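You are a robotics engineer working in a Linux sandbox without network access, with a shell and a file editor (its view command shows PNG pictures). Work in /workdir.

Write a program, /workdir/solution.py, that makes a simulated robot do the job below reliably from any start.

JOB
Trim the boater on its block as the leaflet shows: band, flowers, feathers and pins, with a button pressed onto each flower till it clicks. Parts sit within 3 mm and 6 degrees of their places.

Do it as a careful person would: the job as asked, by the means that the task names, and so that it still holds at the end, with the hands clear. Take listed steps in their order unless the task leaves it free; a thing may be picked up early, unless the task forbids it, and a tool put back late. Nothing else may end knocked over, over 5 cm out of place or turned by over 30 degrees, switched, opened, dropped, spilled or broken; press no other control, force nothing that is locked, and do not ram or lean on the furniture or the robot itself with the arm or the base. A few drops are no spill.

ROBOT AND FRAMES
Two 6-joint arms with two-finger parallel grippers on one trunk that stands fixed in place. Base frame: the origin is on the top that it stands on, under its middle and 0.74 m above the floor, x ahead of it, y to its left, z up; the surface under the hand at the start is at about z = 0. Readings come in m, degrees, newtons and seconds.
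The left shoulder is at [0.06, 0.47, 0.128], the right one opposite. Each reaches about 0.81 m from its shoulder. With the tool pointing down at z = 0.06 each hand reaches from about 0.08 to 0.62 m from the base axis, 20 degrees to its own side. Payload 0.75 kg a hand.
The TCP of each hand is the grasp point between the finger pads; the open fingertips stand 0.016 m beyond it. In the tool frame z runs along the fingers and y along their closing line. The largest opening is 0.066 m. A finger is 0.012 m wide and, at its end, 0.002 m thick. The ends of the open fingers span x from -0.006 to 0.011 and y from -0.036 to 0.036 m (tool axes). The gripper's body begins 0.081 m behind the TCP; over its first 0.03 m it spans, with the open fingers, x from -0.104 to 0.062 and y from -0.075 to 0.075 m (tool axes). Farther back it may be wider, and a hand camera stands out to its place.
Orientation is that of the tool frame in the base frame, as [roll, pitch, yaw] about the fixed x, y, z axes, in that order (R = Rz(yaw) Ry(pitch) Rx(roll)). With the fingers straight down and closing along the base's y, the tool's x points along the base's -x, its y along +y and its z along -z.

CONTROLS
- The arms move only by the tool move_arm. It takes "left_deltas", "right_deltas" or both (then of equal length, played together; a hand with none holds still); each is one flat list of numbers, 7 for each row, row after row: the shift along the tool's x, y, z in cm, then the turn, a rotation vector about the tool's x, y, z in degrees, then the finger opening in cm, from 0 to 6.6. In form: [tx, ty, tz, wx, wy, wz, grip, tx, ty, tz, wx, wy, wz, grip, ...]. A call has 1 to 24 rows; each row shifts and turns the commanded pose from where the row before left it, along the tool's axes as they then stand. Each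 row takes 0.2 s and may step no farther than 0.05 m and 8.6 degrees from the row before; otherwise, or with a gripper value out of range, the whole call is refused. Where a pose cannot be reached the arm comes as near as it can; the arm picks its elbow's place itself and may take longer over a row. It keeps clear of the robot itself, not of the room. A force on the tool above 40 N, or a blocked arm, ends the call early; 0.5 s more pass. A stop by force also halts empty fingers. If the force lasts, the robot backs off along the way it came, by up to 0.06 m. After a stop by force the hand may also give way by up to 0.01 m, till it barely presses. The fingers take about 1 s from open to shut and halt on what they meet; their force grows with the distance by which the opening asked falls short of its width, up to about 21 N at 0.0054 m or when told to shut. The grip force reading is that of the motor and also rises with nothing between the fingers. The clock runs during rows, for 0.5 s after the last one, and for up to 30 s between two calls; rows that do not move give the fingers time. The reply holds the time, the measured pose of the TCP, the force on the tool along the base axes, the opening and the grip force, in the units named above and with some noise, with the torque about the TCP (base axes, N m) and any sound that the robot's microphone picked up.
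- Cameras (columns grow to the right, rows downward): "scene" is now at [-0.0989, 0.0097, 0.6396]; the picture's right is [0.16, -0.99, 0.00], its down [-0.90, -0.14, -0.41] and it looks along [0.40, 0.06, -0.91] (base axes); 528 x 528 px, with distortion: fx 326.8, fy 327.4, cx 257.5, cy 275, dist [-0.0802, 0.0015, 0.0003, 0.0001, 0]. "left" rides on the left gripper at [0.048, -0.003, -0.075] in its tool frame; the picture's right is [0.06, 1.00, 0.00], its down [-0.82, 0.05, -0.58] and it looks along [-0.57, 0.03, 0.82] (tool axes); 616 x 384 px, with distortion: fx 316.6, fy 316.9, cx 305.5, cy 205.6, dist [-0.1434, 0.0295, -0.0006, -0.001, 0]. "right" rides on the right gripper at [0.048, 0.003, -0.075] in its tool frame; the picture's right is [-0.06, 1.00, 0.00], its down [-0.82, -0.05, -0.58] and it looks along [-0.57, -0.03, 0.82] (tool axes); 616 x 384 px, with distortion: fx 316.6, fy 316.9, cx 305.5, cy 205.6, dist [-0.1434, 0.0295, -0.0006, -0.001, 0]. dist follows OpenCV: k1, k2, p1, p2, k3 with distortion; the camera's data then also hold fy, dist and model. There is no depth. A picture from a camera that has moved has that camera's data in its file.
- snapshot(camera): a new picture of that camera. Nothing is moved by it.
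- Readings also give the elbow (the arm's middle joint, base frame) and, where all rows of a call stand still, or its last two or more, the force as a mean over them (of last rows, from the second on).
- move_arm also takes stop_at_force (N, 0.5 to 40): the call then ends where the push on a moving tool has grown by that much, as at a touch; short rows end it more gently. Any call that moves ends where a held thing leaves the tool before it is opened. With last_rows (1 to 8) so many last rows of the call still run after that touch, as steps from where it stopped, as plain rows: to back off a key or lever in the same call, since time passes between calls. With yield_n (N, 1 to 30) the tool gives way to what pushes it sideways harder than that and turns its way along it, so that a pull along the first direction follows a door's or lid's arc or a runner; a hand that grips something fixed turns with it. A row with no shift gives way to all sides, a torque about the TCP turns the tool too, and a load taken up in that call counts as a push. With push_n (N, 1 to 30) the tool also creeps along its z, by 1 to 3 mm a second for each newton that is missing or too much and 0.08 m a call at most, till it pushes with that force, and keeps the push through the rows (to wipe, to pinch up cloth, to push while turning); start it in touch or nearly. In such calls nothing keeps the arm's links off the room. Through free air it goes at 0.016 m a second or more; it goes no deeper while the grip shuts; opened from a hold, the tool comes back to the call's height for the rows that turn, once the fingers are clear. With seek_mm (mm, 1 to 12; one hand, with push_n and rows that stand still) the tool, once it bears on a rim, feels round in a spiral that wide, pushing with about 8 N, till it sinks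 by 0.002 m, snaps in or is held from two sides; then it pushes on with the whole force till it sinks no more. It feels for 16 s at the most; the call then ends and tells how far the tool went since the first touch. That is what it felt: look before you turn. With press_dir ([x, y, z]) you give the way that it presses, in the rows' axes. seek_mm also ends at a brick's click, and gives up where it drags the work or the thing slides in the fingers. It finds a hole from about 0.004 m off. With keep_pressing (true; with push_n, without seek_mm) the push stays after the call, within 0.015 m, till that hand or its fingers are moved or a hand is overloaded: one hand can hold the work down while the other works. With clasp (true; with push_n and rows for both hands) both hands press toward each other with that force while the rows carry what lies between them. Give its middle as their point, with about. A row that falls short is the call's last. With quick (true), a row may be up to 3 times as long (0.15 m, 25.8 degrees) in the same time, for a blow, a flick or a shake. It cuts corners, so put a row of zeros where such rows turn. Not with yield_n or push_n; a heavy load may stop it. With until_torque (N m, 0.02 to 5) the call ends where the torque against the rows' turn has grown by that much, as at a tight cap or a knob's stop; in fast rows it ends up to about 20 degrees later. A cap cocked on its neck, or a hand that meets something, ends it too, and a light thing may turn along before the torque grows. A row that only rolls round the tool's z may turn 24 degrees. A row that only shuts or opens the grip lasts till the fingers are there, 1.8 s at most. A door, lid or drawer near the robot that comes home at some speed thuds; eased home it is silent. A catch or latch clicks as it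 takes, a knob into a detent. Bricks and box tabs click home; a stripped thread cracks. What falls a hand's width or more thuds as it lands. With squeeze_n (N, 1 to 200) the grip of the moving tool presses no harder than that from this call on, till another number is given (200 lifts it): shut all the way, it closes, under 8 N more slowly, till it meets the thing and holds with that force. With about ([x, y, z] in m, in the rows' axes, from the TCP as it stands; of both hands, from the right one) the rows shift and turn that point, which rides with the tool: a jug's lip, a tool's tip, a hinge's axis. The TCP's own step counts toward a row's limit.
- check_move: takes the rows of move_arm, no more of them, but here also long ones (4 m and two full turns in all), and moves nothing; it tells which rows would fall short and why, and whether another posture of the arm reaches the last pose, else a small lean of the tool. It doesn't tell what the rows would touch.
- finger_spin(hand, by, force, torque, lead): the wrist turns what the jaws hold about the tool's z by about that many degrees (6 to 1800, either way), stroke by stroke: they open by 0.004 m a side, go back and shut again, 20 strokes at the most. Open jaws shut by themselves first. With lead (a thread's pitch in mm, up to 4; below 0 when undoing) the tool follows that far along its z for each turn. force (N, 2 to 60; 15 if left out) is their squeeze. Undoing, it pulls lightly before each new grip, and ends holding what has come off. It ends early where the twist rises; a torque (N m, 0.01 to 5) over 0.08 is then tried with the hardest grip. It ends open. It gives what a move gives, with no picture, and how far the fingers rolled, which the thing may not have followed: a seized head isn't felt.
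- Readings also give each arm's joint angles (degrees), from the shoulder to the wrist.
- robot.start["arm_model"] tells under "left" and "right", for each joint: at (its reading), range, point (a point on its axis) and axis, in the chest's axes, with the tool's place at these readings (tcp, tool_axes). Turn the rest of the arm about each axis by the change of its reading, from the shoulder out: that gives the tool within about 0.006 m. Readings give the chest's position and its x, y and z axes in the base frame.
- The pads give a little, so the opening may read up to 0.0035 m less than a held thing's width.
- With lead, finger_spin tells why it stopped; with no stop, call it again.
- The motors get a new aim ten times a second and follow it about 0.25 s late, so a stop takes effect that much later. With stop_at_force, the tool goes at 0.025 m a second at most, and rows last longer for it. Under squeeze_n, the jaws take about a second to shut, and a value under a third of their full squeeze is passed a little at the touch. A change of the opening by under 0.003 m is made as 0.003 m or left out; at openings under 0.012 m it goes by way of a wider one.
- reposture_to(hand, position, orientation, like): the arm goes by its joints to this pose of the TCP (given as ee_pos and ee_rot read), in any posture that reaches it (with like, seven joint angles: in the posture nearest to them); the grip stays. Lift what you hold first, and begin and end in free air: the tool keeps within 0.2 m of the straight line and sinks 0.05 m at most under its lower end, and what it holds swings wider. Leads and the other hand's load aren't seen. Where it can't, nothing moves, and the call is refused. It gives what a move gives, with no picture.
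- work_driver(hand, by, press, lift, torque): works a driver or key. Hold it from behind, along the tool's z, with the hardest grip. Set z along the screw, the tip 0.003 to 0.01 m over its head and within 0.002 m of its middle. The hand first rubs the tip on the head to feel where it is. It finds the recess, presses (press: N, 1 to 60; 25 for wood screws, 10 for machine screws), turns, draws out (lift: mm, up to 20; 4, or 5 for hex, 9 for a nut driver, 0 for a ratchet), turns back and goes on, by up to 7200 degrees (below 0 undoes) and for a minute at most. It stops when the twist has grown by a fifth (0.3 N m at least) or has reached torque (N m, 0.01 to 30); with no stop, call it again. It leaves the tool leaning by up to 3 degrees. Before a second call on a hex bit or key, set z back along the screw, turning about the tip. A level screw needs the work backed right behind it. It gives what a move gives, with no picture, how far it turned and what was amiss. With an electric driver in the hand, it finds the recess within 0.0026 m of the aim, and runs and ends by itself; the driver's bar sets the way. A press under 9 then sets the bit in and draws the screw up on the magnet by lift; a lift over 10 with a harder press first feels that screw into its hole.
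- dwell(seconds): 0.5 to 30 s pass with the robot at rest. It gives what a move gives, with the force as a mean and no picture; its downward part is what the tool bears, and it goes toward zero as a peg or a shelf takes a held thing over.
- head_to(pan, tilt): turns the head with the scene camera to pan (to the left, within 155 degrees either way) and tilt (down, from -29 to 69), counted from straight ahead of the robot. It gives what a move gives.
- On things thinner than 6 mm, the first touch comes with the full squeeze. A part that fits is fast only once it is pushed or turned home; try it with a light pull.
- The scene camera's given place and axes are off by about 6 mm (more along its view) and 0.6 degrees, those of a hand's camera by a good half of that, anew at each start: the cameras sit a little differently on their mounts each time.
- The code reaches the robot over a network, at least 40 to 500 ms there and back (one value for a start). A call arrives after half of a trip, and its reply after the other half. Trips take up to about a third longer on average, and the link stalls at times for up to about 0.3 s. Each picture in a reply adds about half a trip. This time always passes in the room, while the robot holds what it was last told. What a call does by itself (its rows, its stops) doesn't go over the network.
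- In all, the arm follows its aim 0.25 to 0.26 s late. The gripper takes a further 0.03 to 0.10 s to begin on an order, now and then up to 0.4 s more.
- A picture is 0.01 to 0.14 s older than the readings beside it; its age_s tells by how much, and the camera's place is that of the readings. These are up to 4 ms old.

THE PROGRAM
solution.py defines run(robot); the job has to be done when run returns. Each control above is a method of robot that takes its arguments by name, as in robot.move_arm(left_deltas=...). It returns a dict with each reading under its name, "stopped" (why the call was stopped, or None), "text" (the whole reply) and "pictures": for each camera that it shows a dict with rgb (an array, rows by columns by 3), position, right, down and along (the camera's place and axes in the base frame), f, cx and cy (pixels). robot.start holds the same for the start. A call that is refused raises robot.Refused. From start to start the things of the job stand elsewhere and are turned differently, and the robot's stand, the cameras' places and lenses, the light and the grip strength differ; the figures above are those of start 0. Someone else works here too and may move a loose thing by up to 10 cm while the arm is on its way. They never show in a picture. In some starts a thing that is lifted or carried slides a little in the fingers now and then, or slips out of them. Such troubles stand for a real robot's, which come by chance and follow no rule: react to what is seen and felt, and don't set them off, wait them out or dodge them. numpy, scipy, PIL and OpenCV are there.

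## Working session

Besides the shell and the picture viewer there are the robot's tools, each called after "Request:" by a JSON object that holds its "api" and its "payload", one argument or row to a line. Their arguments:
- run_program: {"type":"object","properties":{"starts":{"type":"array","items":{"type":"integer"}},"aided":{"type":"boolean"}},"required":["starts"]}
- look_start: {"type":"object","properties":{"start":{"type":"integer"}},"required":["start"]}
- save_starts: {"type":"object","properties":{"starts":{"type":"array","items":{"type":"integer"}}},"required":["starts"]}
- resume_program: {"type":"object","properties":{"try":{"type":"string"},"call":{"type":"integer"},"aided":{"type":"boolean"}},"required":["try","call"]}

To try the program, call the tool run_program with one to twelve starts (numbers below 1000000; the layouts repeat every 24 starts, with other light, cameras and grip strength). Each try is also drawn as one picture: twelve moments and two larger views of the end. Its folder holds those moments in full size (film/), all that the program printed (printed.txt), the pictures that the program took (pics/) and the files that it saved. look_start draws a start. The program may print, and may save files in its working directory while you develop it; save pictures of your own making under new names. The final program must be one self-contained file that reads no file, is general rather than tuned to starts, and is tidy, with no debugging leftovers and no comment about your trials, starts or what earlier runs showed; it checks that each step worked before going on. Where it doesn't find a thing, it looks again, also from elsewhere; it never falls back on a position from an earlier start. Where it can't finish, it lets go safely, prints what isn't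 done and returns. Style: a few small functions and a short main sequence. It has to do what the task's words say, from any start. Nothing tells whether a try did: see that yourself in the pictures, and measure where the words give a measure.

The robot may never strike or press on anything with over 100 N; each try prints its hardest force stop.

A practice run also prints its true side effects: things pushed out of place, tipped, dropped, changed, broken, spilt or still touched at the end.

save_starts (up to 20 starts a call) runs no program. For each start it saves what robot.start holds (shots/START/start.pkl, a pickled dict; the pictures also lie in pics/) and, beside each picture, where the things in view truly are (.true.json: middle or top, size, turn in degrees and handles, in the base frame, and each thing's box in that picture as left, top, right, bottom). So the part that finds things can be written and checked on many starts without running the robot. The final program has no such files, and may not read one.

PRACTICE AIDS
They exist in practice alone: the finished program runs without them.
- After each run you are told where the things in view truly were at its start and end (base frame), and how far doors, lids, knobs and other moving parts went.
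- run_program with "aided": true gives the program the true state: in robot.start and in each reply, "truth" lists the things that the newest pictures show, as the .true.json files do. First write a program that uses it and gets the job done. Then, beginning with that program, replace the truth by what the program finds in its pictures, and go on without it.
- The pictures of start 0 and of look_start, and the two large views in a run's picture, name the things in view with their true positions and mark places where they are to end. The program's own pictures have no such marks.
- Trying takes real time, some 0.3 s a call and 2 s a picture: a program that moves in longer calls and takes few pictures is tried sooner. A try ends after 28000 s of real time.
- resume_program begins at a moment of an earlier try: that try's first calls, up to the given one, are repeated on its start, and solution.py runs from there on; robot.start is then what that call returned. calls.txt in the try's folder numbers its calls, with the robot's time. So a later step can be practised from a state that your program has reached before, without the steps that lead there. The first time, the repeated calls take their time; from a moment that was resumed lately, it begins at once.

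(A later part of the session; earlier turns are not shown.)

```bash
cd /workdir; cat src/f_parts.py src/g_plan.py
```

```text
# ---------------------------------------------------------------- parts and how to hold them

# A grip is the tool's pose in the part's frame, where the part is `width` thick. Only a grip that
# `sets` is sure enough for putting the part in its place.
Grip = namedtuple('Grip', 'tool cost opening width squeeze sets', defaults=[200, True])
# A part looks the same after each `period` of yaw (0 if it is round). Its `tip` meets its place when
# it is still `entry` above it. It is let go `drop` above it, as a part that is pressed on its seat
# jolts the hat, and may end `leeway` degrees off. In the hand, its distance from the camera may be
# mistaken by `illusion`. Each of its `tries` is an offset along and across the camera's sight, and
# how far the hand may be held back. `search` finds it on the table; `rights` are pinches that line it up.
Kind = namedtuple('Kind', 'shape solids grips period tip entry drop leeway illusion tries search rights',
                  defaults=[0, [(0, 0, 20)] * 2, None, ()])
BUTTON_TRIES = [(0, 0, 2.6), (-1.1, 0, 2.6), (1.1, 0, 2.6), (0, 1.1, 2.6), (0, -1.1, 2.6), (0, 0, 20)]
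SHAFT_TRIES = [(0, 0, 20), (0, 0, 20), (2.2, 0, 20), (-2.2, 0, 20)]


def pinch(point, yaw, tilt=0, roll=0):
    return hand_pose(point, yaw, tilt, roll) @ inv(PADS)


def low_pinches(steepest, *jaws):
    """Grips on a flat thing, with the fingertips just off the ground. Those that lean most reach
    under the brim, but their camera sees too little of where the thing is to set it."""
    leans = (0, 0, 0), (15, 0, 0), (30, 0, 0), (42, 0, 0), (42, 0, 3), (15, 180, 0), (30, 180, 0)
    return [Grip(pinch((-short, 0, 1.5 + 7.8 * np.cos(np.radians(tilt - 40))), 0, tilt, roll),
                 (tilt / 30) ** 2 + roll / 180 + short / 2, *jaws, sets=roll or tilt <= steepest)
            for tilt, roll, short in leans]


def wall_pinches(angle):
    """Grips on the band's wall, at that angle from its bow."""
    x, y = np.cos(np.radians(angle)), np.sin(np.radians(angle))
    normal = np.degrees(np.arctan2(y / 72.8, x / 83))
    return [Grip(pinch((83 * x, 72.8 * y, 14), normal + way), 2, 26, 3, sets=False) for way in (90, -90)]


TUBE_GRIPS = [Grip(pinch((-95, 0, 14), 0, tilt, roll), abs(tilt) / 12 + roll / 90, 64, 48, sets=not roll)
              for tilt in (-15, 0, 15, 30) for roll in (0, 180)]
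WALL_GRIPS = [grip for angle in (50, 90, 130, 230, 270, 310) for grip in wall_pinches(angle)]
PEARL_GRIPS = [Grip(pinch((0, 0, 33), 0, tilt), tilt / 30, 28, 14.5) for tilt in (0, 12, 25)]
VANE_GRIPS = [Grip(shift(0, 2.7, 68) @ turn('x', -4) @ pinch((0, 0, 0), yaw, tilt), 0, 24, 6.3, 10, False)
              for yaw in (0, 180) for tilt in (15, 30, 45, 55)]
FERRULE_GRIPS = [Grip(pinch((0, 0, 12), yaw, tilt), 0, 22, 10, 4)
                 for yaw in (-120, -90, -60, 45, 90, 105, 120) for tilt in (50, 60)]
KINDS = {
    'band': Kind(BAND, solids(drum(85, 75, 0, BAND_TOP), BOW, LUGS), TUBE_GRIPS + WALL_GRIPS, period=360, tip=0,
                 entry=CROWN_TOP - BRIM_TOP, drop=2.5, leeway=0.8, search=Survey.band, rights=TUBE_GRIPS[::2]),
    'flower': Kind(FLOWER, solids(lathe((23, 0), (23, 5), (15, FLOWER_TOP))), low_pinches(30, 54, 44.7, 3), period=60,
                   tip=0, entry=PEG_TOP - BRIM_TOP, drop=9, leeway=4, illusion=2, search=Survey.flower),
    'button': Kind(BUTTON, solids(*BUTTON[0].pieces), low_pinches(15, 28, 18), period=0, tip=0,
                   entry=PEG_TOP - BRIM_TOP - FLOWER_TOP, drop=2, leeway=20, illusion=12, tries=BUTTON_TRIES, search=Survey.button),
    'pin': Kind(PIN, solids(PEARL, lathe((4, 0), (3, 28)), SHAFT), PEARL_GRIPS, period=0, tip=-SHAFT_LENGTH,
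                entry=SHAFT_LENGTH, drop=8, leeway=6, illusion=12, tries=SHAFT_TRIES),
    'feather': Kind(None, solids(FERRULE, np.vstack(VANE), SHAFT), VANE_GRIPS + FERRULE_GRIPS, period=360,
                    tip=-SHAFT_LENGTH, entry=SHAFT_LENGTH, drop=8, leeway=3.5, illusion=5, tries=SHAFT_TRIES, rights=VANE_GRIPS)}


class Part(Thing):
    """A thing that belongs at the pose `spot` on its `seat`; a button also has a flower as its `base`."""

    def __init__(self, cell, name, seat, spot, base=None):
        self.kind = KINDS[name.split()[-1]]
        super().__init__(cell, name, self.kind.shape or PLUMES[name.split()[0]], self.kind.solids)
        self.seat, self.spot, self.grip, self.seen, self.troubles, self.settings = seat, spot, None, False, 0, 0
        self.base, self.known, self.fumbled, self.slim = base, False, False, self.kind.tip != 0 or self.kind.period == 0
        self.turns = turn('z', np.arange(0, 360, self.kind.period or 30))

    def goal(self):
        return self.seat.pose() @ self.spot

    def holder(self):
        return self.carrier if isinstance(self.carrier, Arm) else None

    def look(self):
        """Felt and feathers are squashed by the fingers."""
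        if self.holder() and self.grip.squeeze < 200:
            return squashed(self.shape, self.local()[1, :3], np.clip(self.carrier.width / self.grip.width, 0.6, 1))
        return self.shape

    def spread(self, sigma):
        """A picture tells nothing of how a button is turned."""
        return sigma * np.where(np.arange(6) < 3, 1, 0.05 if self.kind is KINDS['button'] else 1)

    def rest(self, T, seat):
        """Believe it let go at T on a seat, or on the table. A peg leaves a flower little play."""
        play = 0.4 if seat and self.kind is KINDS['flower'] else 1
        self.put(T, self.spread(np.array([play, play, 1, 2.5, 2.5, 3])), seat)

    def sits(self, way=2.8, angle=None):
        """Whether it is in its place, with a margin for what the cameras cannot tell."""
        if self.carrier is not self.seat:
            return False
        off = inv(self.goal()) @ self.pose()
        yaw = wrap(heading(off), self.kind.period) if self.kind.period else 0
        turned = np.hypot(yaw, np.degrees(np.arccos(min(off[2, 2], 1))))
        return norm(place(off)) < way and turned < (angle or self.kind.leeway + 0.4 * (self.settings - 1))


def leaflet(cell):
    """The things of the job, and its parts in the order of the leaflet's steps. Those that later
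    steps may disturb come up a second time, to be checked."""
    hat = Thing(cell, 'hat', hat_shape(PEGS.values()), HAT_SOLIDS)
    holder = Thing(cell, 'holder', HOLDER, solids(HOLDER_BLOCK))
    for number in range(3):
        Thing(cell, f'easel {number}', EASEL, EASEL_SOLIDS)
    band = Part(cell, 'band', hat, shift(0, 0, BRIM_TOP) @ turn('z', -90))
    flowers = [Part(cell, f'{colour} flower', hat, shift(*peg, BRIM_TOP) @ turn('z', 30)) for colour, peg in PEGS.items()]
    buttons = [Part(cell, f'{flower.name}\'s button', hat, flower.spot @ shift(0, 0, FLOWER_TOP + 1), flower)
               for flower in flowers]
    pins = [Part(cell, name, band, shift(*tube)) for name, tube in zip(('first pin', 'second pin'), PLAIN_TUBES)]
    feathers = [Part(cell, name, band, shift(*tube) @ turn('z', 90))
                for name, tube in zip(('green feather', 'purple feather'), BOW_TUBES[::-1])]
    for part in pins + feathers:
        part.put(shift(HOLES[part.name], 0, HOLDER_TOP), (1, 1, 0.3, 2, 2, 2), holder)
    return [band, *flowers, *buttons, band, *(pins + feathers) * 2]
# ---------------------------------------------------------------- choosing poses

STANDOFF, DETOUR, HOPELESS = 70, 5, 60
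Choice = namedtuple('Choice', 'cost arm grip tool')


def strain(arm, poses, width, bodies):
    """What each of these tool poses costs an arm, for lack of reach or of room."""
    q = arm.aim(poses.reshape(-1, 4, 4))
    margin = joint_margin(q)
    cost, able = np.full(len(q), np.inf), margin > 2
    if able.any():
        hand, forearm = arm.points(q[able], width)
        scale = 1 + np.maximum(-hand_points(width)[:, 2], 0) / 50
        hand_gaps, arm_gaps = np.minimum(gaps_to(bodies, hand), hand[..., 2] + 8), gaps_to(bodies, forearm) - 35
        gaps, blocked = np.hstack([hand_gaps / scale, arm_gaps / 4]), np.hstack([hand_gaps, arm_gaps]).min(1) < -3
        clutter = (clutter_gaps(arm.cell, hand) / scale).min(1)
        cost[able] = (np.maximum(25 - margin[able], 0) / 10) ** 2 + (np.maximum(5 - gaps.min(1), 0) / 1.8) ** 2
        cost[able] += np.maximum(6 - clutter, 0) + norm(q[able] - arm.q, axis=1) / 200 + HOPELESS * blocked
    return cost.reshape(poses.shape[:-2])


def access(arm, part, grip, tools, rise, *skip):
    """What it costs to hold a part at each of these tool poses, to come there and to leave. A part
    comes out of a seat by a `rise`, and off the table along the fingers."""
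    bodies = arm.cell.bodies(*arm.cell.arms, part, *skip)
    back = [tools @ shift(0, 0, -way) for way in (0, 12, 30, STANDOFF)]
    up = [shift(0, 0, way) @ tools for way in (rise / 2, rise + 30) if rise]
    cost = strain(arm, np.array(back + up), grip.opening, bodies).max(0) + grip.cost
    if not rise:
        cloud = apply(np.array(back[1:3]) @ inv(grip.tool), part.cloud)
        cost += 2 * np.maximum(1 - gaps_to(bodies, cloud).min((0, 2)), 0)
    return cost


def ways_to_hold(part, T, rise, arms, grips, jitter=0):
    """For each arm and grip, the best way to hold a part that has the pose T."""
    choices = []
    for arm in arms:
        for grip in grips:
            tools = part.turns @ grip.tool
            costs = access(arm, part, grip, T @ tools, rise) + jitter * np.random.rand(len(tools))
            choices.append(Choice(costs.min(), arm, grip, tools[costs.argmin()]))
    return choices


def cheapest(choices, what):
    best = min(choices, key=lambda choice: choice.cost, default=None)
    if best is None or best.cost > HOPELESS:
        raise Trouble(f'there is no way to {what}')
    return best


def ways_to_set(part):
    choices = ways_to_hold(part, part.goal(), part.kind.entry, part.cell.arms, part.kind.grips)
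    return [choice if choice.grip.sets else choice._replace(cost=np.inf) for choice in choices]


def crowding(one, other):
    """What it costs to have both hands on a part, with these grips."""
    tools = np.array([other.tool @ shift(0, 0, -way) for way in (0, STANDOFF / 2, STANDOFF)])
    gap = gaps_to(hand_bodies(one.tool, one.opening), apply(tools, hand_points(other.opening))).min()
    return (max(25 - gap, 0) / 4) ** 2


def onward(part, settings):
    """For each arm and grip, the cost of getting the part to its place from there: at once, or
    after it was taken anew. A part that can stand is set down for that, the others are handed over."""
    def anew(way, other):
        if part.kind.tip:
            return crowding(way.grip, other.grip) if other.arm is not way.arm else np.inf
        return 0

    able = [other for other in settings if other.cost < HOPELESS]
    return [min([way.cost] + [DETOUR + other.cost + anew(way, other) for other in able]) for way in settings]


def choose_grip(part, rest):
    rise = part.kind.entry if part.carrier else 0
    choices = ways_to_hold(part, part.pose(), rise, part.cell.arms, part.kind.grips, 2 * part.troubles)
    return cheapest([c._replace(cost=c.cost + more) for c, more in zip(choices, rest)], f'take the {part.name}')


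def choose_relay(arm, part):
    """A free place on the table where this arm can leave a part for a better grip."""
    cell, yaws = part.cell, turn('z', np.arange(0, part.kind.period or 1, 60))
    points = block((70, 400), (-210, 360), (-part.kind.tip,) * 2, 30)
    spots = np.array([shift(*point) @ yaw for point in points for yaw in yaws])
    cloud = apply(spots, part.cloud)
    room = np.minimum(gaps_to(cell.bodies(*cell.arms, part), cloud), clutter_gaps(cell, cloud)).min(1)
    costs = norm(place(spots) - (130, 0, 0), axis=1) / 50 + (np.maximum(35 - room, 0) / 8) ** 2
    best, choices = min(ways_to_set(part), key=lambda way: way.cost), []
    for k in np.argsort(costs)[:18]:
        leave, take = (ways_to_hold(part, spots[k], 0, [a], [g])[0] for a, g in ((arm, part.grip), best[1:3]))
        choices.append(leave._replace(cost=costs[k] + leave.cost + min(take.cost, HOPELESS / 2),
                                      tool=spots[k] @ leave.tool))
    return cheapest(choices, f'set the {part.name} down').tool @ inv(part.grip.tool)


def choose_meeting(giver, part):
    """Where to hold out a part, and the other hand's grip on it."""
    taker, bodies, choices = giver.other(), part.cell.bodies(*part.cell.arms, part), []
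    places = np.array([shift(x, y, z) @ turn('z', yaw) for x in (150, 200, 250) for y in (-60, 0, 60)
                       for z in (130, 170) for yaw in range(0, 360, 15)])
    held = inv(part.local())
    giving = strain(giver, np.array([places @ held @ shift(0, 0, -way) for way in (0, STANDOFF)]), 24, bodies).max(0)
    for way in ways_to_set(part):
        if way.arm is taker and way.cost < HOPELESS:
            tools = np.array([way.grip.tool @ shift(0, 0, -back) for back in (0, STANDOFF)])
            costs = giving + strain(taker, places @ tools[:, None], way.grip.opening, bodies).max(0)
            cost = costs.min() + way.cost + crowding(part.grip, way.grip)
            choices.append(Choice(cost, taker, way.grip, places[costs.argmin()]))
    return cheapest(choices, f'hand the {part.name} over')


def vantages(point, distance, yaws, tilts):
    """Tool poses whose camera sees a point past the fingertips."""
    ahead = np.array([48, 0, -75]) + distance * np.array([-0.34, 0, 0.94])
    return np.array([hand_pose(point, yaw, tilt) @ shift(*-ahead) for yaw in yaws for tilt in tilts])


def view_from(arms, point, distance, yaw=None, tilt=15):
    """Take a picture of a point with a hand camera, about from that side and with that lean."""
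    cell, choices = arms[0].cell, []
    yaws, tilts = np.arange(-180, 180, 20), np.arange(0, 46, 15)
    poses = vantages(point, distance, yaws, tilts)
    wish = (abs(wrap(yaws - (yaws if yaw is None else yaw)))[:, None] / 20 + abs(tilts - tilt) / 15).ravel()
    for arm in arms:
        bodies = cell.bodies(*cell.arms)
        costs = wish + 5 * strain(arm, shift(0, 0, -20) @ poses, 66, bodies)
        choices.append(Choice(costs.min(), arm, None, poses[costs.argmin()]))
    _, arm, _, T = cheapest(choices, 'look there')
    arm.other().park()
    arm.opening = 66
    arm.travel(T, 30)
    return arm.snapshot()
```

```bash
cd /workdir; cat src/h_work.py; cat dev/hook.py; cat dev/mk.sh; cat dev/m3.py
```

```text
# ---------------------------------------------------------------- looking

IN_HAND = np.array([1.5, 0.5, 1.5, 2, 4, 2])      # spread of a part's pose about the pads
SLIDE = np.array([5, 0.5, 5, 2, 10, 2])           # what it may slide on the way
NUDGE = (0.7, 0.7, 0.1, 0.1, 0.1, 1)              # what a touch may move the hat and its band
SIGHT = PADS @ turn('y', -28)                     # its z is the camera's line of sight to the pads


def survey(cell, view):
    """Search a view for whatever is not located. The head's view renews what lies on the table."""
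    search, hat, holder = Survey(cell, view), cell['hat'], cell['holder']
    loose = [t for t in cell.things.values() if isinstance(t, Part) and t.kind.search and not t.carrier]
    if view.camera is None:
        for thing in [part for part in loose if not part.known] + [holder]:
            thing.forget()
        if not hat.located() or cell.see(view, hat) < 0.5:
            hat.forget()
    for thing, find in ((hat, search.hat), (holder, search.holder)):
        if not thing.located():
            find(thing)
    if hat.located():
        for easel in [t for t in cell.things.values() if t.shape is EASEL and cell.room is None]:
            search.easel(easel)
        for part in loose:
            if not part.located():
                part.kind.search(search, part)
        if view.camera is None:
            cell.room = search.room()


def all_views(cell):
    """Views of the table: from the head, then from the hands, round the hat and farther out."""
    for pan in (0, 35, -35, 0):
        yield cell.snapshot(pan)
    for radius, tilt in ((130, 30), (280, 0)) if cell['hat'].located() else ():
        for angle in (180, 240, 290, 340, 120, 70, 20):
            point = place(cell['hat'].pose() @ turn('z', angle) @ shift(radius))
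            try:
                yield view_from(cell.arms, point, 260, angle + 180, tilt)
            except Trouble:
                continue


def find(thing):
    for view in all_views(thing.cell):
        survey(thing.cell, view)
        if thing.located():
            return
    raise Trouble(f'the {thing.name} is not to be seen')


def calibrate(arm):
    """Learn an arm's errors from its camera's views of its own fingertips and of the hat."""
    cell, hat, side = arm.cell, arm.cell['hat'], SIDE[arm.side]
    for yaw, tilt, distance in ((-50, 15, 300), (10, 10, 270), (-100, 30, 250)):
        view = view_from([arm], place(hat.pose()) + (0, 0, 35), distance, yaw * side, tilt)
        covers, view.covers = view.covers, []
        fit(cell.belief, view, finger_shape(arm.width), arm.pose, 0.6)
        view.covers = covers
        cell.see(view, hat, 0.6)


def see_hat(view, part):
    """Find the hat by its brim and bare pegs, then by the other parts on it, the plainest first."""
    cell, hat = part.cell, part.cell['hat']
    hat.shape = hat_shape(peg for colour, peg in PEGS.items() if cell[f'{colour} flower'].carrier is not hat)
    marks = [t for t in cell.things.values() if t.carrier is hat and t is not part and t.kind.period]
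    marks.sort(key=lambda t: (t is cell['band'], norm(view.project([place(t.pose())]) - view.size * (0.5, 0.3))))
    return max(cell.see(view, thing, 0.55) for thing in [hat] + marks)


def take_bearings(arm, part):
    """A picture, in which the hat and the other parts on it are found; say how well they showed."""
    view = arm.snapshot()
    return view, see_hat(view, part)


def glance(arm, part, least=0.45):
    """Refine the belief with a picture of a part; say if it showed."""
    return arm.cell.see(take_bearings(arm, part)[0], part, least) >= least


def check_hold(arm, part):
    """See how a part sits in the fingers, as it may have slid; say if the hat showed too."""
    if not holds(arm, part.grip):
        raise Trouble(f'the {part.name} has slipped')
    if part.kind.tip and not part.grip.sets:
        return False
    belief, (view, bearings) = part.belief, take_bearings(arm, part)
    view.pose = lambda: arm.pose() @ SIGHT @ from_step(belief['illusion']) @ inv(SIGHT) @ arm.mount()

    def refit(sigma, keep, least):
        belief.fade('illusion', (0, 0, part.kind.illusion, 5 * part.slim, 5 * part.slim, 0))
        before = belief.mean.copy(), belief.cov.copy()
        belief.fade(part.name, part.spread(sigma), keep)
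        share = arm.cell.see(view, part, least)
        if share < least:
            belief.mean, belief.cov = before
        return share

    share = refit(IN_HAND, 0.7, 0.7)
    clearly = max(0.6, share + 0.15)
    if share < 0.7 and not (part.grip.sets and refit(SLIDE, 0, clearly) >= clearly):
        refit(IN_HAND, 0.7, 0.45)
    return bearings > 0.4


def check_colour(view, flower):
    """Sunlight bleaches the pale flowers, so from the head one may have been taken for another."""
    search, top = Survey(flower.cell, view), apply(flower.pose(), FLOWER_FACE)
    shares = {flower.cell[f'{colour} flower']: search.share(search.like(colour, 0), top) for colour in PEGS}
    other = max(shares, key=shares.get)
    if shares[other] > 2 * shares[flower] + 0.1 and not other.carrier:
        other.put(flower.pose(), standing(3, 3))
        other.known = True
        raise Gone(flower)


def first_look(arm, part):
    """Make sure of a part, and of what stands close by it, before reaching for it."""
    cell, view = arm.cell, arm.snapshot()
    see_hat(view, part)
    if part.carrier is cell['holder']:
        cell.see(view, part.carrier, 0.55)
    if part.carrier:
        share = cell.see(view, part)
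    else:
        yaws = {360: (-12, -6, 0, 6, 12), 60: (0, 20, 40), 0: (0,)}[part.kind.period]
        share = cell.match(view, part, part.pose() @ turn('z', yaws), standing(5, 20 / len(yaws)))
    if share < 0.5:
        raise Gone(part)
    if part.kind is KINDS['flower'] and not part.carrier:
        check_colour(view, part)
    for other in cell.things.values():
        if isinstance(other, Part) and other is not part and other.located() and not other.carrier:
            if norm(place(other.pose() - part.pose())) < 90:
                cell.see(view, other, 0.6)


def at_rest(view, part, least):
    """Find a part near where it was let go; say if it showed. A feather may lean to its curved side,
    and a flower may have spun."""
    T, seat, shares = part.spot if part.carrier is part.seat else part.local(), part.carrier, []
    guesses = (T @ turn('x', (0, -4.3)) if part.kind is KINDS['feather'] else
               T @ turn('z', range(0, 60, 12)) if part.kind is KINDS['flower'] else [T])
    for guess in guesses:
        part.rest(guess, seat)
        shares.append(part.cell.see(view, part, 2))
    part.rest(guesses[np.argmax(shares)], seat)
    return part.cell.see(view, part, least) >= least


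def inspect(part):
    """Have a close look at a part on the hat or in the holder, from one side after another."""
    cell = part.cell
    inward = np.degrees(np.arctan2(*place(cell['hat'].pose() - part.pose())[1::-1]))
    yaw, distance = (-40, 270) if part is cell['band'] else (inward / 4, 190)
    nudged(cell)
    for aside in (0, 50, -50):
        view = view_from(cell.arms, place(part.pose()), distance, yaw + aside, 30)
        see_hat(view, part)
        if part.carrier is cell['holder']:
            cell.match(view, part.carrier, part.carrier.pose() @ turn('z', (0, -4, 4)), standing(5, 3))
        part.seen = at_rest(view, part, 0.6)
        if part.seen:
            return
    raise Gone(part)


class Gone(Trouble):
    """A part is not where it was believed to be."""

    def __init__(self, part):
        super().__init__(f'the {part.name} is not where it was')
        part.cell.doubts.append(place(part.pose()))
        (part.carrier if part.carrier is part.cell['holder'] else part).forget()


# ---------------------------------------------------------------- handling

def holds(arm, grip):
    return 0.45 * grip.width < arm.width + 1 < grip.width + 5


def back_off(arm, way=STANDOFF):
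    arm.line(arm.pose() @ shift(0, 0, -10), 4, rest=0, push=0)
    arm.line(arm.pose() @ shift(0, 0, 10 - way), 15)


def close_on(arm, part, grip, tool, pose=None):
    """From the standoff, bring the fingers round a part, or round another pose of it, and shut them."""
    def target(back=0):
        return (pose or part.pose)() @ tool @ shift(0, 0, -back)

    arm.line(target(24), 12)
    if not glance(arm, part, 0.35) and not pose:
        back_off(arm)
        raise Gone(part)
    there = arm.descend(target(), within=0.8, along=target()[:3, 2]) < 4
    if there:
        arm.grip(0, squeeze_n=grip.squeeze)
    if not (there and holds(arm, grip)):
        arm.grip(grip.opening)
        back_off(arm)
        raise Trouble(f'the fingers missed the {part.name}')
    held = inv(arm.pose()) @ target() @ inv(grip.tool)
    held[1, 3] -= (held @ grip.tool @ PADS)[1, 3]
    part.grip, part.fumbled = grip, False
    part.put(held, part.spread(IN_HAND), arm, PADS)


def pick(part):
    rest, seen = onward(part, ways_to_set(part)), None
    for _ in range(3):
        _, arm, grip, tool = choose_grip(part, rest)
        standoff = part.pose() @ tool @ shift(0, 0, -STANDOFF)
        if arm is seen and norm(to_step(inv(arm.pose()) @ standoff)) < 25:
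            break
        arm.other().park()
        arm.opening = grip.opening
        arm.travel(standoff)
        first_look(arm, part)
        seen = arm
    arm.opening, seated = grip.opening, part.carrier
    close_on(arm, part, grip, tool)
    if seated:
        arm.line(shift(0, 0, part.kind.entry + 5) @ arm.pose(), 4, push=0)
        arm.line(shift(0, 0, 30) @ arm.pose())
    else:
        back_off(arm)
    check_hold(arm, part)


def lower(arm, part, goal, entry, drop):
    """Bring a held part to `drop` above goal(); it slips into something for the last `entry` millimetres.
    If it lands on the rim, it is lifted and tried a little aside."""
    def tool(height, aside=(0, 0)):
        T = shift(0, 0, height) @ goal() @ inv(part.local())
        sight = turn('z', heading(T @ SIGHT @ turn('y', -90)))
        return shift(*sight[:2, :2] @ aside) @ T

    def reach(height, within, stride=6, patience=20):
        tip = apply(part.local(), [(0, 0, part.kind.tip)])[0]
        left = arm.descend(tool(height, aside), tip, within, 2 if height > drop else 1.2, stride, patience=patience)
        if height < entry:
            nudged(part.cell)
        look(height)
        return left < 4

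    def look(height):
        if not check_hold(arm, part) and height > entry > 0:
            find(part.cell['hat'])
            raise Trouble('the hat was not where it was believed')

    arm.other().park()
    arm.travel(tool(entry + 35))
    nudged(part.cell)
    look(entry + 35)
    stages = [height for height in (22, 8) if drop + 3 < height < entry - 10] + [drop]
    for *aside, patience in part.kind.tries:
        reach(entry + 11, 2, 12)
        arrived = reach(entry + 4, 0.5) and all(reach(height, 1.2, 6, patience) for height in stages)
        off = place(part.pose() - goal())
        if not entry or arrived and off[2] < drop + 3.5 and (norm(off[:2]) < 4 or part.kind.tip):
            return
        arm.line(shift(0, 0, max(tool(entry + 18)[2, 3] - arm.pose()[2, 3], 5)) @ arm.pose(), 4, push=0)
        check_hold(arm, part)
    part.fumbled = not part.kind.tip
    raise Trouble(f'the {part.name} does not go home')


def nudged(cell):
    for name in ('hat', 'band'):
        cell.belief.loosen(name, NUDGE)


def let_go(arm, part, T, seat):
    """Ease the fingers off a part that should now come to the pose T on its seat, and check it."""
    if part.grip.squeeze > 4:
        arm.grip(0, squeeze_n=2)
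    arm.grip(min(part.grip.opening, arm.width + 12))
    part.rest(T, seat)
    part.settings, part.seen = part.settings + (seat is part.seat), False
    nudged(part.cell)
    back_off(arm, 60)
    part.seen = at_rest(take_bearings(arm, part)[0], part, 0.5)


def straighten(part):
    """Line up a part that is twisted or leans in its place, by a pinch where it should be."""
    _, arm, grip, tool = cheapest(ways_to_hold(part, part.goal(), 1, part.cell.arms, part.kind.rights),
                                  f'straighten the {part.name}')
    arm.other().park()
    arm.opening = grip.opening
    arm.travel(part.goal() @ tool @ shift(0, 0, -STANDOFF))
    glance(arm, part)
    close_on(arm, part, grip, tool, part.goal)
    if grip.sets:
        arm.line(shift(0, 0, 2) @ arm.pose(), 2, push=0)
        check_hold(arm, part)
        arm.descend(part.goal() @ inv(part.local()), place(part.local()), 0.5, 1.5)
    let_go(arm, part, part.spot, part.seat)


def hand_over(giver, part):
    giver.other().park()
    _, taker, grip, meeting = choose_meeting(giver, part)
    giver.travel(meeting @ inv(part.local()))
    check_hold(giver, part)
    taker.opening = grip.opening
    taker.travel(part.pose() @ grip.tool @ shift(0, 0, -STANDOFF))
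    if not glance(taker, part):
        part.belief.loosen(part.name, SLIDE)
        if not glance(taker, part):
            raise Trouble(f'the {taker.side} hand does not see the {part.name}')
    close_on(taker, part, grip, grip.tool)
    giver.grip(giver.width + 20)
    back_off(giver)


def set_down(arm, part):
    spot = choose_relay(arm, part)
    lower(arm, part, lambda: spot, 0, 1.5)
    let_go(arm, part, spot, None)


def deliver(part):
    """Put a held part in its place, or pass it on toward a better grip."""
    arm, settings = part.holder(), ways_to_set(part)
    way, least = next((way, least) for way, least in zip(settings, onward(part, settings))
                      if way.arm is arm and way.grip is part.grip)
    if way.cost <= min(least + 2, HOPELESS) and not part.fumbled:
        spot = part.spot @ way.tool @ inv(part.grip.tool)
        lower(arm, part, lambda: part.seat.pose() @ spot, part.kind.entry, part.kind.drop)
        let_go(arm, part, spot, part.seat)
    elif part.kind.tip:
        hand_over(arm, part)
    else:
        set_down(arm, part)


def press(button):
    """Bear down on a button with the shut fingertips, harder and harder, till it clicks."""
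    cell, choices = button.cell, []
    tips = shift(3, 0, 16)
    tilts = np.repeat((0, 12, 24), 12)
    tools = np.array([hand_pose((0, 0, BUTTON_TOP), 30 * k, tilt) @ inv(tips) for k, tilt in enumerate(tilts)])
    for arm in cell.arms:
        poses = np.array([shift(0, 0, height) @ button.goal() @ tools for height in (0, 40)])
        costs = strain(arm, poses, 0, cell.bodies(*cell.arms, button)).max(0) + tilts / 8
        choices.append(Choice(costs.min(), arm, None, tools[costs.argmin()]))
    _, arm, _, tool = cheapest(choices, f'press the {button.name}')
    arm.other().park()
    arm.opening = 0
    arm.travel(shift(0, 0, 30) @ button.goal() @ tool)
    arm.grip(0, squeeze_n=200)
    glance(arm, button)
    arm.descend(shift(0, 0, 3) @ button.goal() @ tool, place(tips))
    start, clicks = arm.aim(button.goal() @ tool), cell.clicks
    for force in range(5, 46, 5):
        arm.follow([start], push=force)
        if cell.clicks > clicks:
            break
    arm.line(shift(0, 0, 40) @ arm.pose(), 5, push=0)
    nudged(cell)
    if cell.clicks == clicks:
        raise Trouble(f'the {button.name} did not click')


# ---------------------------------------------------------------- the job

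def recover(part):
    """After a trouble: note if a part was lost, trust it no more unseen, and get the hands clear."""
    arm = part.holder()
    if arm:
        arm.grip(0, squeeze_n=part.grip.squeeze)
    if arm and not holds(arm, part.grip):
        if norm(place(part.pose() - part.goal())) < 70:
            part.rest(part.spot, part.seat)
        else:
            part.forget()
    elif part.located() and not part.carrier:
        part.cell.doubts += [place(part.pose())] * (part.troubles > 1)
        part.forget()
    part.seen = False
    for arm in part.cell.arms:
        if arm.pose()[2, 3] < 130:
            arm.line(shift(0, 0, 40) @ arm.pose(), 5, push=0)


def next_step(part, clicked):
    """What brings a part nearer to being attached, or None if it is."""
    if not part.cell['hat'].located():
        return lambda part: find(part.cell['hat'])
    if part.holder():
        return deliver
    if clicked:
        return None
    if not part.located():
        return find
    if part.carrier and not part.seen:
        return inspect
    if not part.sits():
        return straighten if part.kind.rights and part.sits(10, 45) else pick
    return press if part.base else None


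def attach(part):
    """Bring a part to its place from wherever it is; say whether that worked."""
    clicks, failed, part.seen = part.cell.clicks, False, False
    for attempt in range(40):
        try:
            if failed:
                recover(part)
            if part.base and (failed or not attempt) and not part.holder() and not attach(part.base):
                break
            step, failed = next_step(part, part.base and part.cell.clicks > clicks), False
            if step is None:
                return True
            step(part)
        except (Trouble, part.cell.robot.Refused) as trouble:
            print(f'{trouble}; trying again')
            part.troubles, failed = part.troubles + 1, True
            if part.troubles > 7:
                break
    return False


def withdraw(arm):
    """Leave what a hand still holds on the table, and get the hand clear."""
    with suppress(Trouble, arm.cell.robot.Refused):
        if arm.load():
            set_down(arm, arm.load())
    with suppress(Trouble, arm.cell.robot.Refused):
        arm.opening = arm.opening if arm.load() else 66
        arm.park()


def run(robot):
    cell = Cell(robot)
    parts = leaflet(cell)
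    try:
        find(cell['hat'])
        for arm in cell.arms[::-1]:
            calibrate(arm)
        survey(cell, cell.snapshot())
        while parts and attach(parts[0]):
            parts.pop(0)
    except (Trouble, robot.Refused) as trouble:
        print(trouble)
    for arm in cell.arms:
        withdraw(arm)
    print('Not done: ' + ', '.join(dict.fromkeys(part.name for part in parts)) if parts else 'The boater is trimmed.')

# ======== development hooks
import pickle, os, sys, time as _time, traceback
np.set_printoptions(precision=1, suppress=True, linewidth=200)
LOG=[];SHOTS=[];SPY=None;CELL=None
def say(*a): LOG.append('[%d] '%SPY.n+' '.join(str(x) for x in a))
_print=print
def print(*a): say('PRINT',*a);_print('[%d]'%SPY.n,*a)
class Spy:
    def __init__(s, robot): s.r=robot; s.start=robot.start; s.Refused=robot.Refused; s.log=[]; s.n=0; s.hat=None; s.truth=robot.start.get('truth'); s.last=robot.start
    def __getattr__(s, name):
        f=getattr(s.r,name)
        def call(**kw):
            out=f(**kw); s.n+=1
            if out.get('truth'):
                s.truth=out['truth'];s.hat=([t for t in s.truth if 'boater' in t['name']] or [s.hat])[0]
                if s.hat and s.hat not in s.truth: s.truth=s.truth+[s.hat]
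            if 'time' in out: s.last=out
            s.log.append((s.n,name,kw,{k:v for k,v in out.items() if k not in ('pictures','text')}))
            extra=[l for l in out['text'].split('\n') if not l.startswith(('time','left','right','chest','head','taken','truth','stops so far'))]+[k+': '+str(v) for k,v in out.items() if 'out of reach' in k]
            if out.get('stopped') or (extra and name!='check_move' and name!='snapshot'): say('  !!',name,(out.get('stopped') or '')[:90] or ' | '.join(extra)[:200])
            return out
        return call
def true(t):
    key={'hat':'boater'}.get(t.name,t.name.replace(' flower',' felt') if t.name.endswith('flower') else t.name if 'feather' in t.name else t.name.split()[-1])
    c=[x for x in SPY.truth or [] if (key in x['name'] if key!='pin' else 'hat pin' in x['name'])]
    if t.located(): c.sort(key=lambda x:norm(np.array(x['centre'])*1e3-place(t.pose())))
    return (np.array(c[0]['centre'])*1e3,c[0]['yaw'],c[0]['tilt']) if c else ()
def where(t):
    if not t.located(): return t.name+' ?'
    T=t.pose();return '%s %s yaw %.1f tilt %.1f'%(t.name,place(T),heading(T),np.degrees(np.arccos(min(T[2,2],1))))+(' TRUE %s %s %s'%true(t) if true(t) else '')
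def shot(v):
    SHOTS.append(dict(n=SPY.n,side=v.camera.side if v.camera else 'scene',fits=[],cam=v.pose(),covers=v.covers,focus=v.focus,middle=v.middle,dist=v.dist,jpg=cv2.imencode('.jpg',v.rgb.astype(np.uint8),[1,97,cv2.IMWRITE_JPEG_SAMPLING_FACTOR,cv2.IMWRITE_JPEG_SAMPLING_FACTOR_444])[1]));v.shot=SHOTS[-1];return v
def wrap_(owner,name,after):
    f=getattr(owner,name) if owner else globals().get(name)
    if f is None: return
    def g(*a,**k):
        out=f(*a,**k);after(out,*a,**k);return out
    setattr(owner,name,g) if owner else globals().__setitem__(name,g)
wrap_(Arm,'snapshot',lambda v,*a:shot(v));wrap_(Cell,'head_view',lambda v,*a:shot(v))
def _cell(out,c,r):
    global CELL;CELL=c
wrap_(Cell,'__init__',_cell)
_fit=fit
def fit(belief,view,shape,pose,least=0.5,hidden=None):
    T0=inv(view.pose())@pose(); s=_fit(belief,view,shape,pose,least,hidden)
    if hasattr(view,'shot') and least<2:
        view.shot['fits'].append(dict(shape=[tuple(l) for l in shape],before=T0,after=inv(view.pose())@pose(),share=s,least=least,world=pose())); view.shot['cam']=view.pose()
    return s
def fits():
    return ' '.join('%.2f(%.1f)'%(f['share'],norm(place(f['after']-f['before']))) for f in SHOTS[-1]['fits'])
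gi=lambda p,g:[k for k,x in enumerate(p.kind.grips) if x is g][0]
wrap_(None,'survey',lambda o,c,v:say('survey',*[t.name.split()[0][:3]+t.name.split()[-1][0]+('(%d,%d)'%tuple(t.pose()[:2,3]) if t.located() else '?') for t in c.things.values() if not t.carrier]))
wrap_(None,'calibrate',lambda o,a:say('calibrated',a.side,[' '.join('%.2f'%f['share'] for f in s['fits']) for s in SHOTS[-3:]],a.belief[a.side]))
wrap_(None,'glance',lambda o,a,p,*r:say('   glance',a.side[0],fits(),where(p)))
wrap_(None,'check_hold',lambda o,a,p:say('   hold',a.side[0],fits(),where(p),'| in hand',to_step(p.grip.tool@p.local()),'w%.1f'%a.width))
wrap_(None,'at_rest',lambda o,v,p,l:say('   rest',fits(),where(p),'off',to_step(inv(p.goal())@p.pose()) if p.carrier else ''))
wrap_(None,'inspect',lambda o,p:say(' inspected',p.name,p.sits()))
wrap_(None,'straighten',lambda o,p:say(' straightened',p.name,p.sits()))
wrap_(None,'first_look',lambda o,a,p:say('   first',a.side[0],fits(),where(p)))
wrap_(None,'choose_grip',lambda o,p,r:say('GRIP',p.name,o.arm.side,gi(p,o.grip),'%.1f'%o.cost))
wrap_(None,'choose_meeting',lambda o,a,p:say(' meeting',gi(p,o.grip),'%.1f'%o.cost,place(o.tool),heading(o.tool)))
wrap_(None,'choose_relay',lambda o,a,p:say(' relay',place(o)))
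wrap_(None,'close_on',lambda o,a,p,*r:say(' closed %.1f'%a.width,to_step(p.grip.tool@p.local())))
wrap_(Arm,'descend',lambda o,a,T,*r,**k:say('   descend left %.1f'%o,to_step(inv(T)@a.pose()),SPY.last[a.side+'_wrist_force']))
wrap_(None,'let_go',lambda o,a,p,*r:say(' let go','hat',*true(CELL['hat']),'band',*true(CELL['band'])))
_cc=check_colour
def check_colour(view,f):
    s=Survey(f.cell,view);top=apply(f.pose(), FLOWER_FACE)
    say('   colour',f.name,*['%s %.2f'%(c,s.share(s.like(c,0),top)) for c in PEGS]);_cc(view,f)
wrap_(None,'press',lambda o,p:say(' pressed'))
def judge():
    hat=true(CELL['hat'])
    if not hat: return
    H=shift(*hat[0][:2])@turn('z',hat[1]+90);out=['hat yaw %d'%(hat[1]+90)]
    MID={'band':(4.4,0,13),'flower':(0,0,5.5),'button':(0,0,7),'pin':(0,0,10.3),'feather':(0,1.4,41.5)}
    for p in CELL.things.values():
        if isinstance(p,Part) and p.grip and true(p):
            G=H@(p.spot if p.seat is CELL['hat'] else CELL['band'].spot@p.spot);c,yaw,tilt=true(p)
            d=c-apply(G,[MID[p.name.split()[-1]]])[0];y=wrap(yaw-heading(G),p.kind.period) if p.kind.period else 0
            out.append('%s%s %.0f,%.0f,%.0f y%.0f t%d%s'%(p.name[0],p.name.split()[-1][:2],*d,y,tilt,' BAD' if norm(d)>3 or np.hypot(y,tilt)>6 else ''))
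    print(' | '.join(out))
_run=run
def run(robot):
    global SPY;SPY=spy=Spy(robot);t0=_time.process_time()
    try:
        _run(spy)
        if spy.truth: CELL.snapshot();judge()
    except Exception: print(traceback.format_exc()[-1200:])
    print('calls',spy.n,'pictures',len(SHOTS),'time',spy.last['time'],'cpu %.0f'%(_time.process_time()-t0),'MB',__import__('resource').getrusage(0).ru_maxrss//1024)
    pickle.dump(dict(log=spy.log,shots=SHOTS,start={k:v for k,v in robot.start.items() if k!='pictures'}),open('dump.pk','wb'));open('log.txt','w').write('\n'.join(LOG)+'\n')
#!/bin/bash
# development build; "final" leaves the hooks out
cd /workdir
python3 - "$@" <<'P'
import glob,sys
text='\n\n\n'.join(open(f).read().strip('\n') for f in sorted(glob.glob('src/[a-z]_*.py')))+'\n'
for extra in sys.argv[1:]:
    if extra!='final': text+='\n'+open(extra).read()
if 'final' not in sys.argv: text+=open('dev/hook.py').read()
open('solution.py','w').write(text)
P

# scatter parts over the hat and the table on purpose, and keep views of them
def run(robot):
    import pickle
    cell = Cell(robot);parts = leaflet(cell);find(cell['hat'])
    for arm in cell.arms[::-1]: calibrate(arm)
    survey(cell, cell.snapshot())
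    rng=np.random.default_rng(int(abs(robot.start['pictures']['scene']['position'][0])*1e6)+int(robot.start['pictures']['scene']['rgb'].sum()%1000))
    hat=cell['hat'];strays=[];keep=[]
    def spill(p,near):
        try:
            if not p.located(): find(p)
            if p.carrier: inspect(p)
            pick(p);arm=p.holder();arm.other().park()
            for k in range(30):
                a=rng.uniform(90,270);r=rng.uniform(*near)
                T=shift(*place(hat.pose()))@turn('z',a)@shift(r,0,(115 if r<110 else 75)-p.kind.tip)
                W=arm.pose(arm.aim(hand_pose(place(T),-SIDE[arm.side]*rng.uniform(20,90),0)))
                R=from_step(np.r_[0,0,0,rng.normal(0,4 if p.name=='band' else 12,2),0])@shift(*-place(W))@W@turn('y',0)
                T=shift(*place(T))@R@shift(*-place(p.local()))
                if joint_margin(arm.aim(T))<5: continue
                try: arm.travel(T);break
                except Trouble: pass
            arm.grip(66 if p.name=='band' else arm.width+14);p.drop=place(p.pose());p.forget();strays.append(p)
            arm.line(shift(0,0,40)@arm.pose())
        except Trouble as t: print('spill',p.name,t)
    def store(v,what):
        keep.append(dict(n=SPY.n,what=what,reply={k:x for k,x in cell.reply.items() if k not in('pictures','text')},truth=SPY.truth,
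            poses={t.name:t.pose() for t in cell.things.values() if t.located()},errors={a.side:a.belief[a.side] for a in cell.arms},drops={p.name:p.drop for p in strays}))
    if rng.random()<0.35: spill(cell['band'],(25,150))
    else: attach(cell['band'])
    names=[f'{c} flower' for c in rng.permutation(list(PEGS))]
    if not strays: attach(cell[names.pop()])
    for n in names[:1 if strays else 3]+["red flower's button","blue flower's button",'first pin','green feather']:
        spill(cell[n],(85,125) if rng.random()<0.7 else (150,190))
    for pan in (0,35,-35):
        v=cell.snapshot(pan);cell.see(v,hat);store(v,'head')
    truth=list(SPY.truth)
    for a in (180,260,100):
        try:
            v=view_from(cell.arms,place(hat.pose()@turn('z',a)@shift(130)),260,a+180,30);see_hat(v,strays[0]);store(v,'ring')
            truth+=[t for t in SPY.truth if t not in truth]
        except Trouble: pass
    for p in strays:
        key=p.name.replace(' flower',' felt') if p.name.endswith('flower') else p.name if 'feather' in p.name else 'hat pin' if 'pin' in p.name.split() else p.name.split()[-1]
        c=[np.array(t['centre'])*1e3 for t in truth if key in t['name'] and not any(o.located() and o.name.split()[-1]==p.name.split()[-1] and norm((place(o.pose())-np.array(t['centre'])*1e3)[:2])<8 for o in cell.things.values())]
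        if not c: print('unseen',p.name);continue
        c=min(c,key=lambda x:norm(x-p.drop));inward=np.degrees(np.arctan2(*(place(hat.pose())-c)[1::-1]))
        print(p.name,c,[t['tilt'] for t in truth if norm(np.array(t['centre'])*1e3-c)<.1][:1],'%d from the drop'%norm((c-p.drop)[:2]))
        for d,tilt in ((0,15),(60,30)):
            try:
                v=view_from(cell.arms,c+rng.normal(0,6,3),270 if p.name=='band' else 200,inward+d,tilt);see_hat(v,p);store(v,(p.name,c))
            except Trouble: pass
    pickle.dump(keep,open('strays.pk','wb'))
```

```bash
cd /workdir; for r in runs/033_start20*; do echo == $r; grep -v "^\[.*calls" $r/printed.txt | cut -c1-150 | tail -12; done; cat dev/t4.py; cat dev/sub.py; cat dev/lg.sh
```

```text
== runs/033_start200
[223] spill green feather the green feather is not where it was
[239] red flower [246.  10.  31.] [0] 14 from the drop
[245] pink flower [220. -52.   6.] [0] 16 from the drop
[249] yellow flower [222.  50.  31.] [0] 27 from the drop
[255] red flower's button [310. -14.  38.] [63] 34 from the drop
[262] blue flower's button [310. -14.  38.] [63] 22 from the drop
[266] first pin [245.  74.  31.] [86] 13 from the drop
== runs/033_start201
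[61] spill red flower's button the red flower's button is not where it was
[82] spill first pin the left arm did not get there
[85] spill green feather the left arm did not get there
[98] band [289.  34.  72.] [36] 51 from the drop
[102] blue flower [ 266. -121.   42.] [33] 14 from the drop
[108] blue flower's button [ 304. -121.   32.] [0] 24 from the drop
== runs/033_start202
                                                                                        ~~~~~~^^
  File "solution.py", line 1039, in goal
    return self.seat.pose() @ self.spot
           ~~~~~~~~~~~~~~^^
  File "solution.py", line 525, in pose
    return self.carrier.pose() @ self.local() if self.carrier else self.local()
                                                                   ~~~~~~~~~~^^
  File "solution.py", line 522, in local
    return self.pivot @ from_step(self.belief[self.name]) @ self.offset
           ~~~~~~~~~~~^~~~~~~~~~~~~~~~~~~~~~~~~~~~~~~~~~~
ValueError: matmul: Input operand 0 does not have enough dimensions (has 0, gufunc core with signature (n?,k),(k,m?)->(n?,m?) requires 1)

== runs/033_start203
                                                                                        ~~~~~~^^
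  File "solution.py", line 1039, in goal
    return self.seat.pose() @ self.spot
           ~~~~~~~~~~~~~~^^
  File "solution.py", line 525, in pose
    return self.carrier.pose() @ self.local() if self.carrier else self.local()
                                                                   ~~~~~~~~~~^^
  File "solution.py", line 522, in local
    return self.pivot @ from_step(self.belief[self.name]) @ self.offset
           ~~~~~~~~~~~^~~~~~~~~~~~~~~~~~~~~~~~~~~~~~~~~~~
ValueError: matmul: Input operand 0 does not have enough dimensions (has 0, gufunc core with signature (n?,k),(k,m?)->(n?,m?) requires 1)

== runs/033_start204
[250] yellow flower [ 281. -109.   44.] [129] 15 from the drop
[255] pink flower [247.  -3.  47.] [52] 5 from the drop
[261] blue flower [220.  53.   6.] [0] 2 from the drop
[265] red flower's button [266.  23.  32.] [0] 1 from the drop
[269] blue flower's button [ 281. -152.    9.] [90] 65 from the drop
[275] first pin [237.  91.   6.] [86] 11 from the drop
[281] green feather [367.  53.  51.] [116] 60 from the drop
== runs/033_start205
[273] yellow flower [133. -99.   6.] [0] 9 from the drop
[278] pink flower [214. -95.  38.] [19] 13 from the drop
[282] unseen red flower
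[282] red flower's button [220.  43.  32.] [0] 7 from the drop
[288] blue flower's button [196.  42.  32.] [0] 9 from the drop
[292] first pin [171. 144.   6.] [86] 128 from the drop
[296] green feather [216. -25.  36.] [83] 54 from the drop
== runs/033_start206
[288] pink flower [ 335. -154.    6.] [0] 0 from the drop
[293] blue flower [265. -50.  31.] [0] 0 from the drop
[297] red flower [ 340. -112.   33.] [20] 16 from the drop
[301] red flower's button [238. -30.  32.] [0] 2 from the drop
[310] blue flower's button [ 207. -117.    7.] [0] 107 from the drop
[314] first pin [185.  22.   6.] [86] 10 from the drop
[320] green feather [200. -60.   5.] [88] 83 from the drop
== runs/033_start207
[125] spill red flower the fingers missed the red flower
[137] spill yellow flower the fingers missed the yellow flower
[151] spill blue flower the fingers missed the blue flower
[163] spill red flower's button the fingers missed the red flower's button
[175] spill blue flower's button the fingers missed the blue flower's button
[236] first pin [206.  52.  20.] [121] 22 from the drop
[240] green feather [253.  21.  39.] [78] 63 from the drop
== runs/033_start208
                                                                                        ~~~~~~^^
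  File "solution.py", line 1039, in goal
    return self.seat.pose() @ self.spot
           ~~~~~~~~~~~~~~^^
  File "solution.py", line 525, in pose
    return self.carrier.pose() @ self.local() if self.carrier else self.local()
                                                                   ~~~~~~~~~~^^
  File "solution.py", line 522, in local
    return self.pivot @ from_step(self.belief[self.name]) @ self.offset
           ~~~~~~~~~~~^~~~~~~~~~~~~~~~~~~~~~~~~~~~~~~~~~~
ValueError: matmul: Input operand 0 does not have enough dimensions (has 0, gufunc core with signature (n?,k),(k,m?)->(n?,m?) requires 1)

== runs/033_start209
                                                                                        ~~~~~~^^
  File "solution.py", line 1039, in goal
    return self.seat.pose() @ self.spot
           ~~~~~~~~~~~~~~^^
  File "solution.py", line 525, in pose
    return self.carrier.pose() @ self.local() if self.carrier else self.local()
                                                                   ~~~~~~~~~~^^
  File "solution.py", line 522, in local
    return self.pivot @ from_step(self.belief[self.name]) @ self.offset
           ~~~~~~~~~~~^~~~~~~~~~~~~~~~~~~~~~~~~~~~~~~~~~~
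ValueError: matmul: Input operand 0 does not have enough dimensions (has 0, gufunc core with signature (n?,k),(k,m?)->(n?,m?) requires 1)

exec(open('/workdir/dev/lib.py').read())
def rundir(a): return sorted(glob.glob(f'/workdir/runs/*{a}'))[-1]
def getdump(run): return pickle.load(open(run+'/dump.pk','rb'))
def shot_view(s):
    pic=dict(rgb=cv2.imdecode(s['jpg'],1),f=s['focus'][0],fy=s['focus'][1],cx=s['middle'][0],cy=s['middle'][1],dist=s['dist'])
    return View(s['side'],pic,lambda:s['cam'],s['covers'])
def shots(run,ns,out='pics/a.png',cols=3,crop=None,k=1,marks=True):
    D=getdump(run);ims=[]
    for s in D['shots']:
        if s['n'] not in ns: continue
        v=shot_view(s);im=big(v,k)
        for f in s['fits'] if marks else []: overlay(im,v,[Layer(*l) for l in f['shape']],v.pose()@f['after'],k,.8)
        if crop: im=im[crop[1]*k:crop[3]*k,crop[0]*k:crop[2]*k].copy()
        cv2.putText(im,str(s['n'])+' '+' '.join('%.2f'%f['share'] for f in s['fits']),(3,14),0,.5,(0,255,255),1);ims.append(im)
    mont(ims,out,cols)
if __name__=='__main__':
    run=rundir(sys.argv[1]);ns=[int(x) for x in sys.argv[2].split(',')]
    shots(run,ns,cols=int(sys.argv[3]) if len(sys.argv)>3 else 3,crop=eval(sys.argv[4]) if len(sys.argv)>4 else None,k=int(sys.argv[5]) if len(sys.argv)>5 else 1,marks=len(sys.argv)<7)
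def sub(f,*pairs):
    f='/workdir/'+(f if '/' in f else 'src/'+f+'.py');s=open(f).read()
    for a,b in zip(pairs[::2],pairs[1::2]):
        assert s.count(a)==1,(f,a,s.count(a));s=s.replace(a,b)
    open(f,'w').write(s)
def between(f,a,b,new):
    f='/workdir/'+(f if '/' in f else 'src/'+f+'.py');s=open(f).read();assert s.count(a)==1,a;i=s.index(a);j=s.index(b,i) if b else len(s)
    open(f,'w').write(s[:i]+new+s[j:])
#!/bin/bash
# run from to [width]
awk -F'[][]' -v a=$2 -v b=$3 '$2>=a&&$2<=b' /workdir/runs/$1/log.txt | sed -E 's/ 0\.[0-4][0-9]\(0\.0\)/ ./g; s/ +/ /g; s/\[ /[/g; s/flower.s //' | cut -c1-${4:-190}
```

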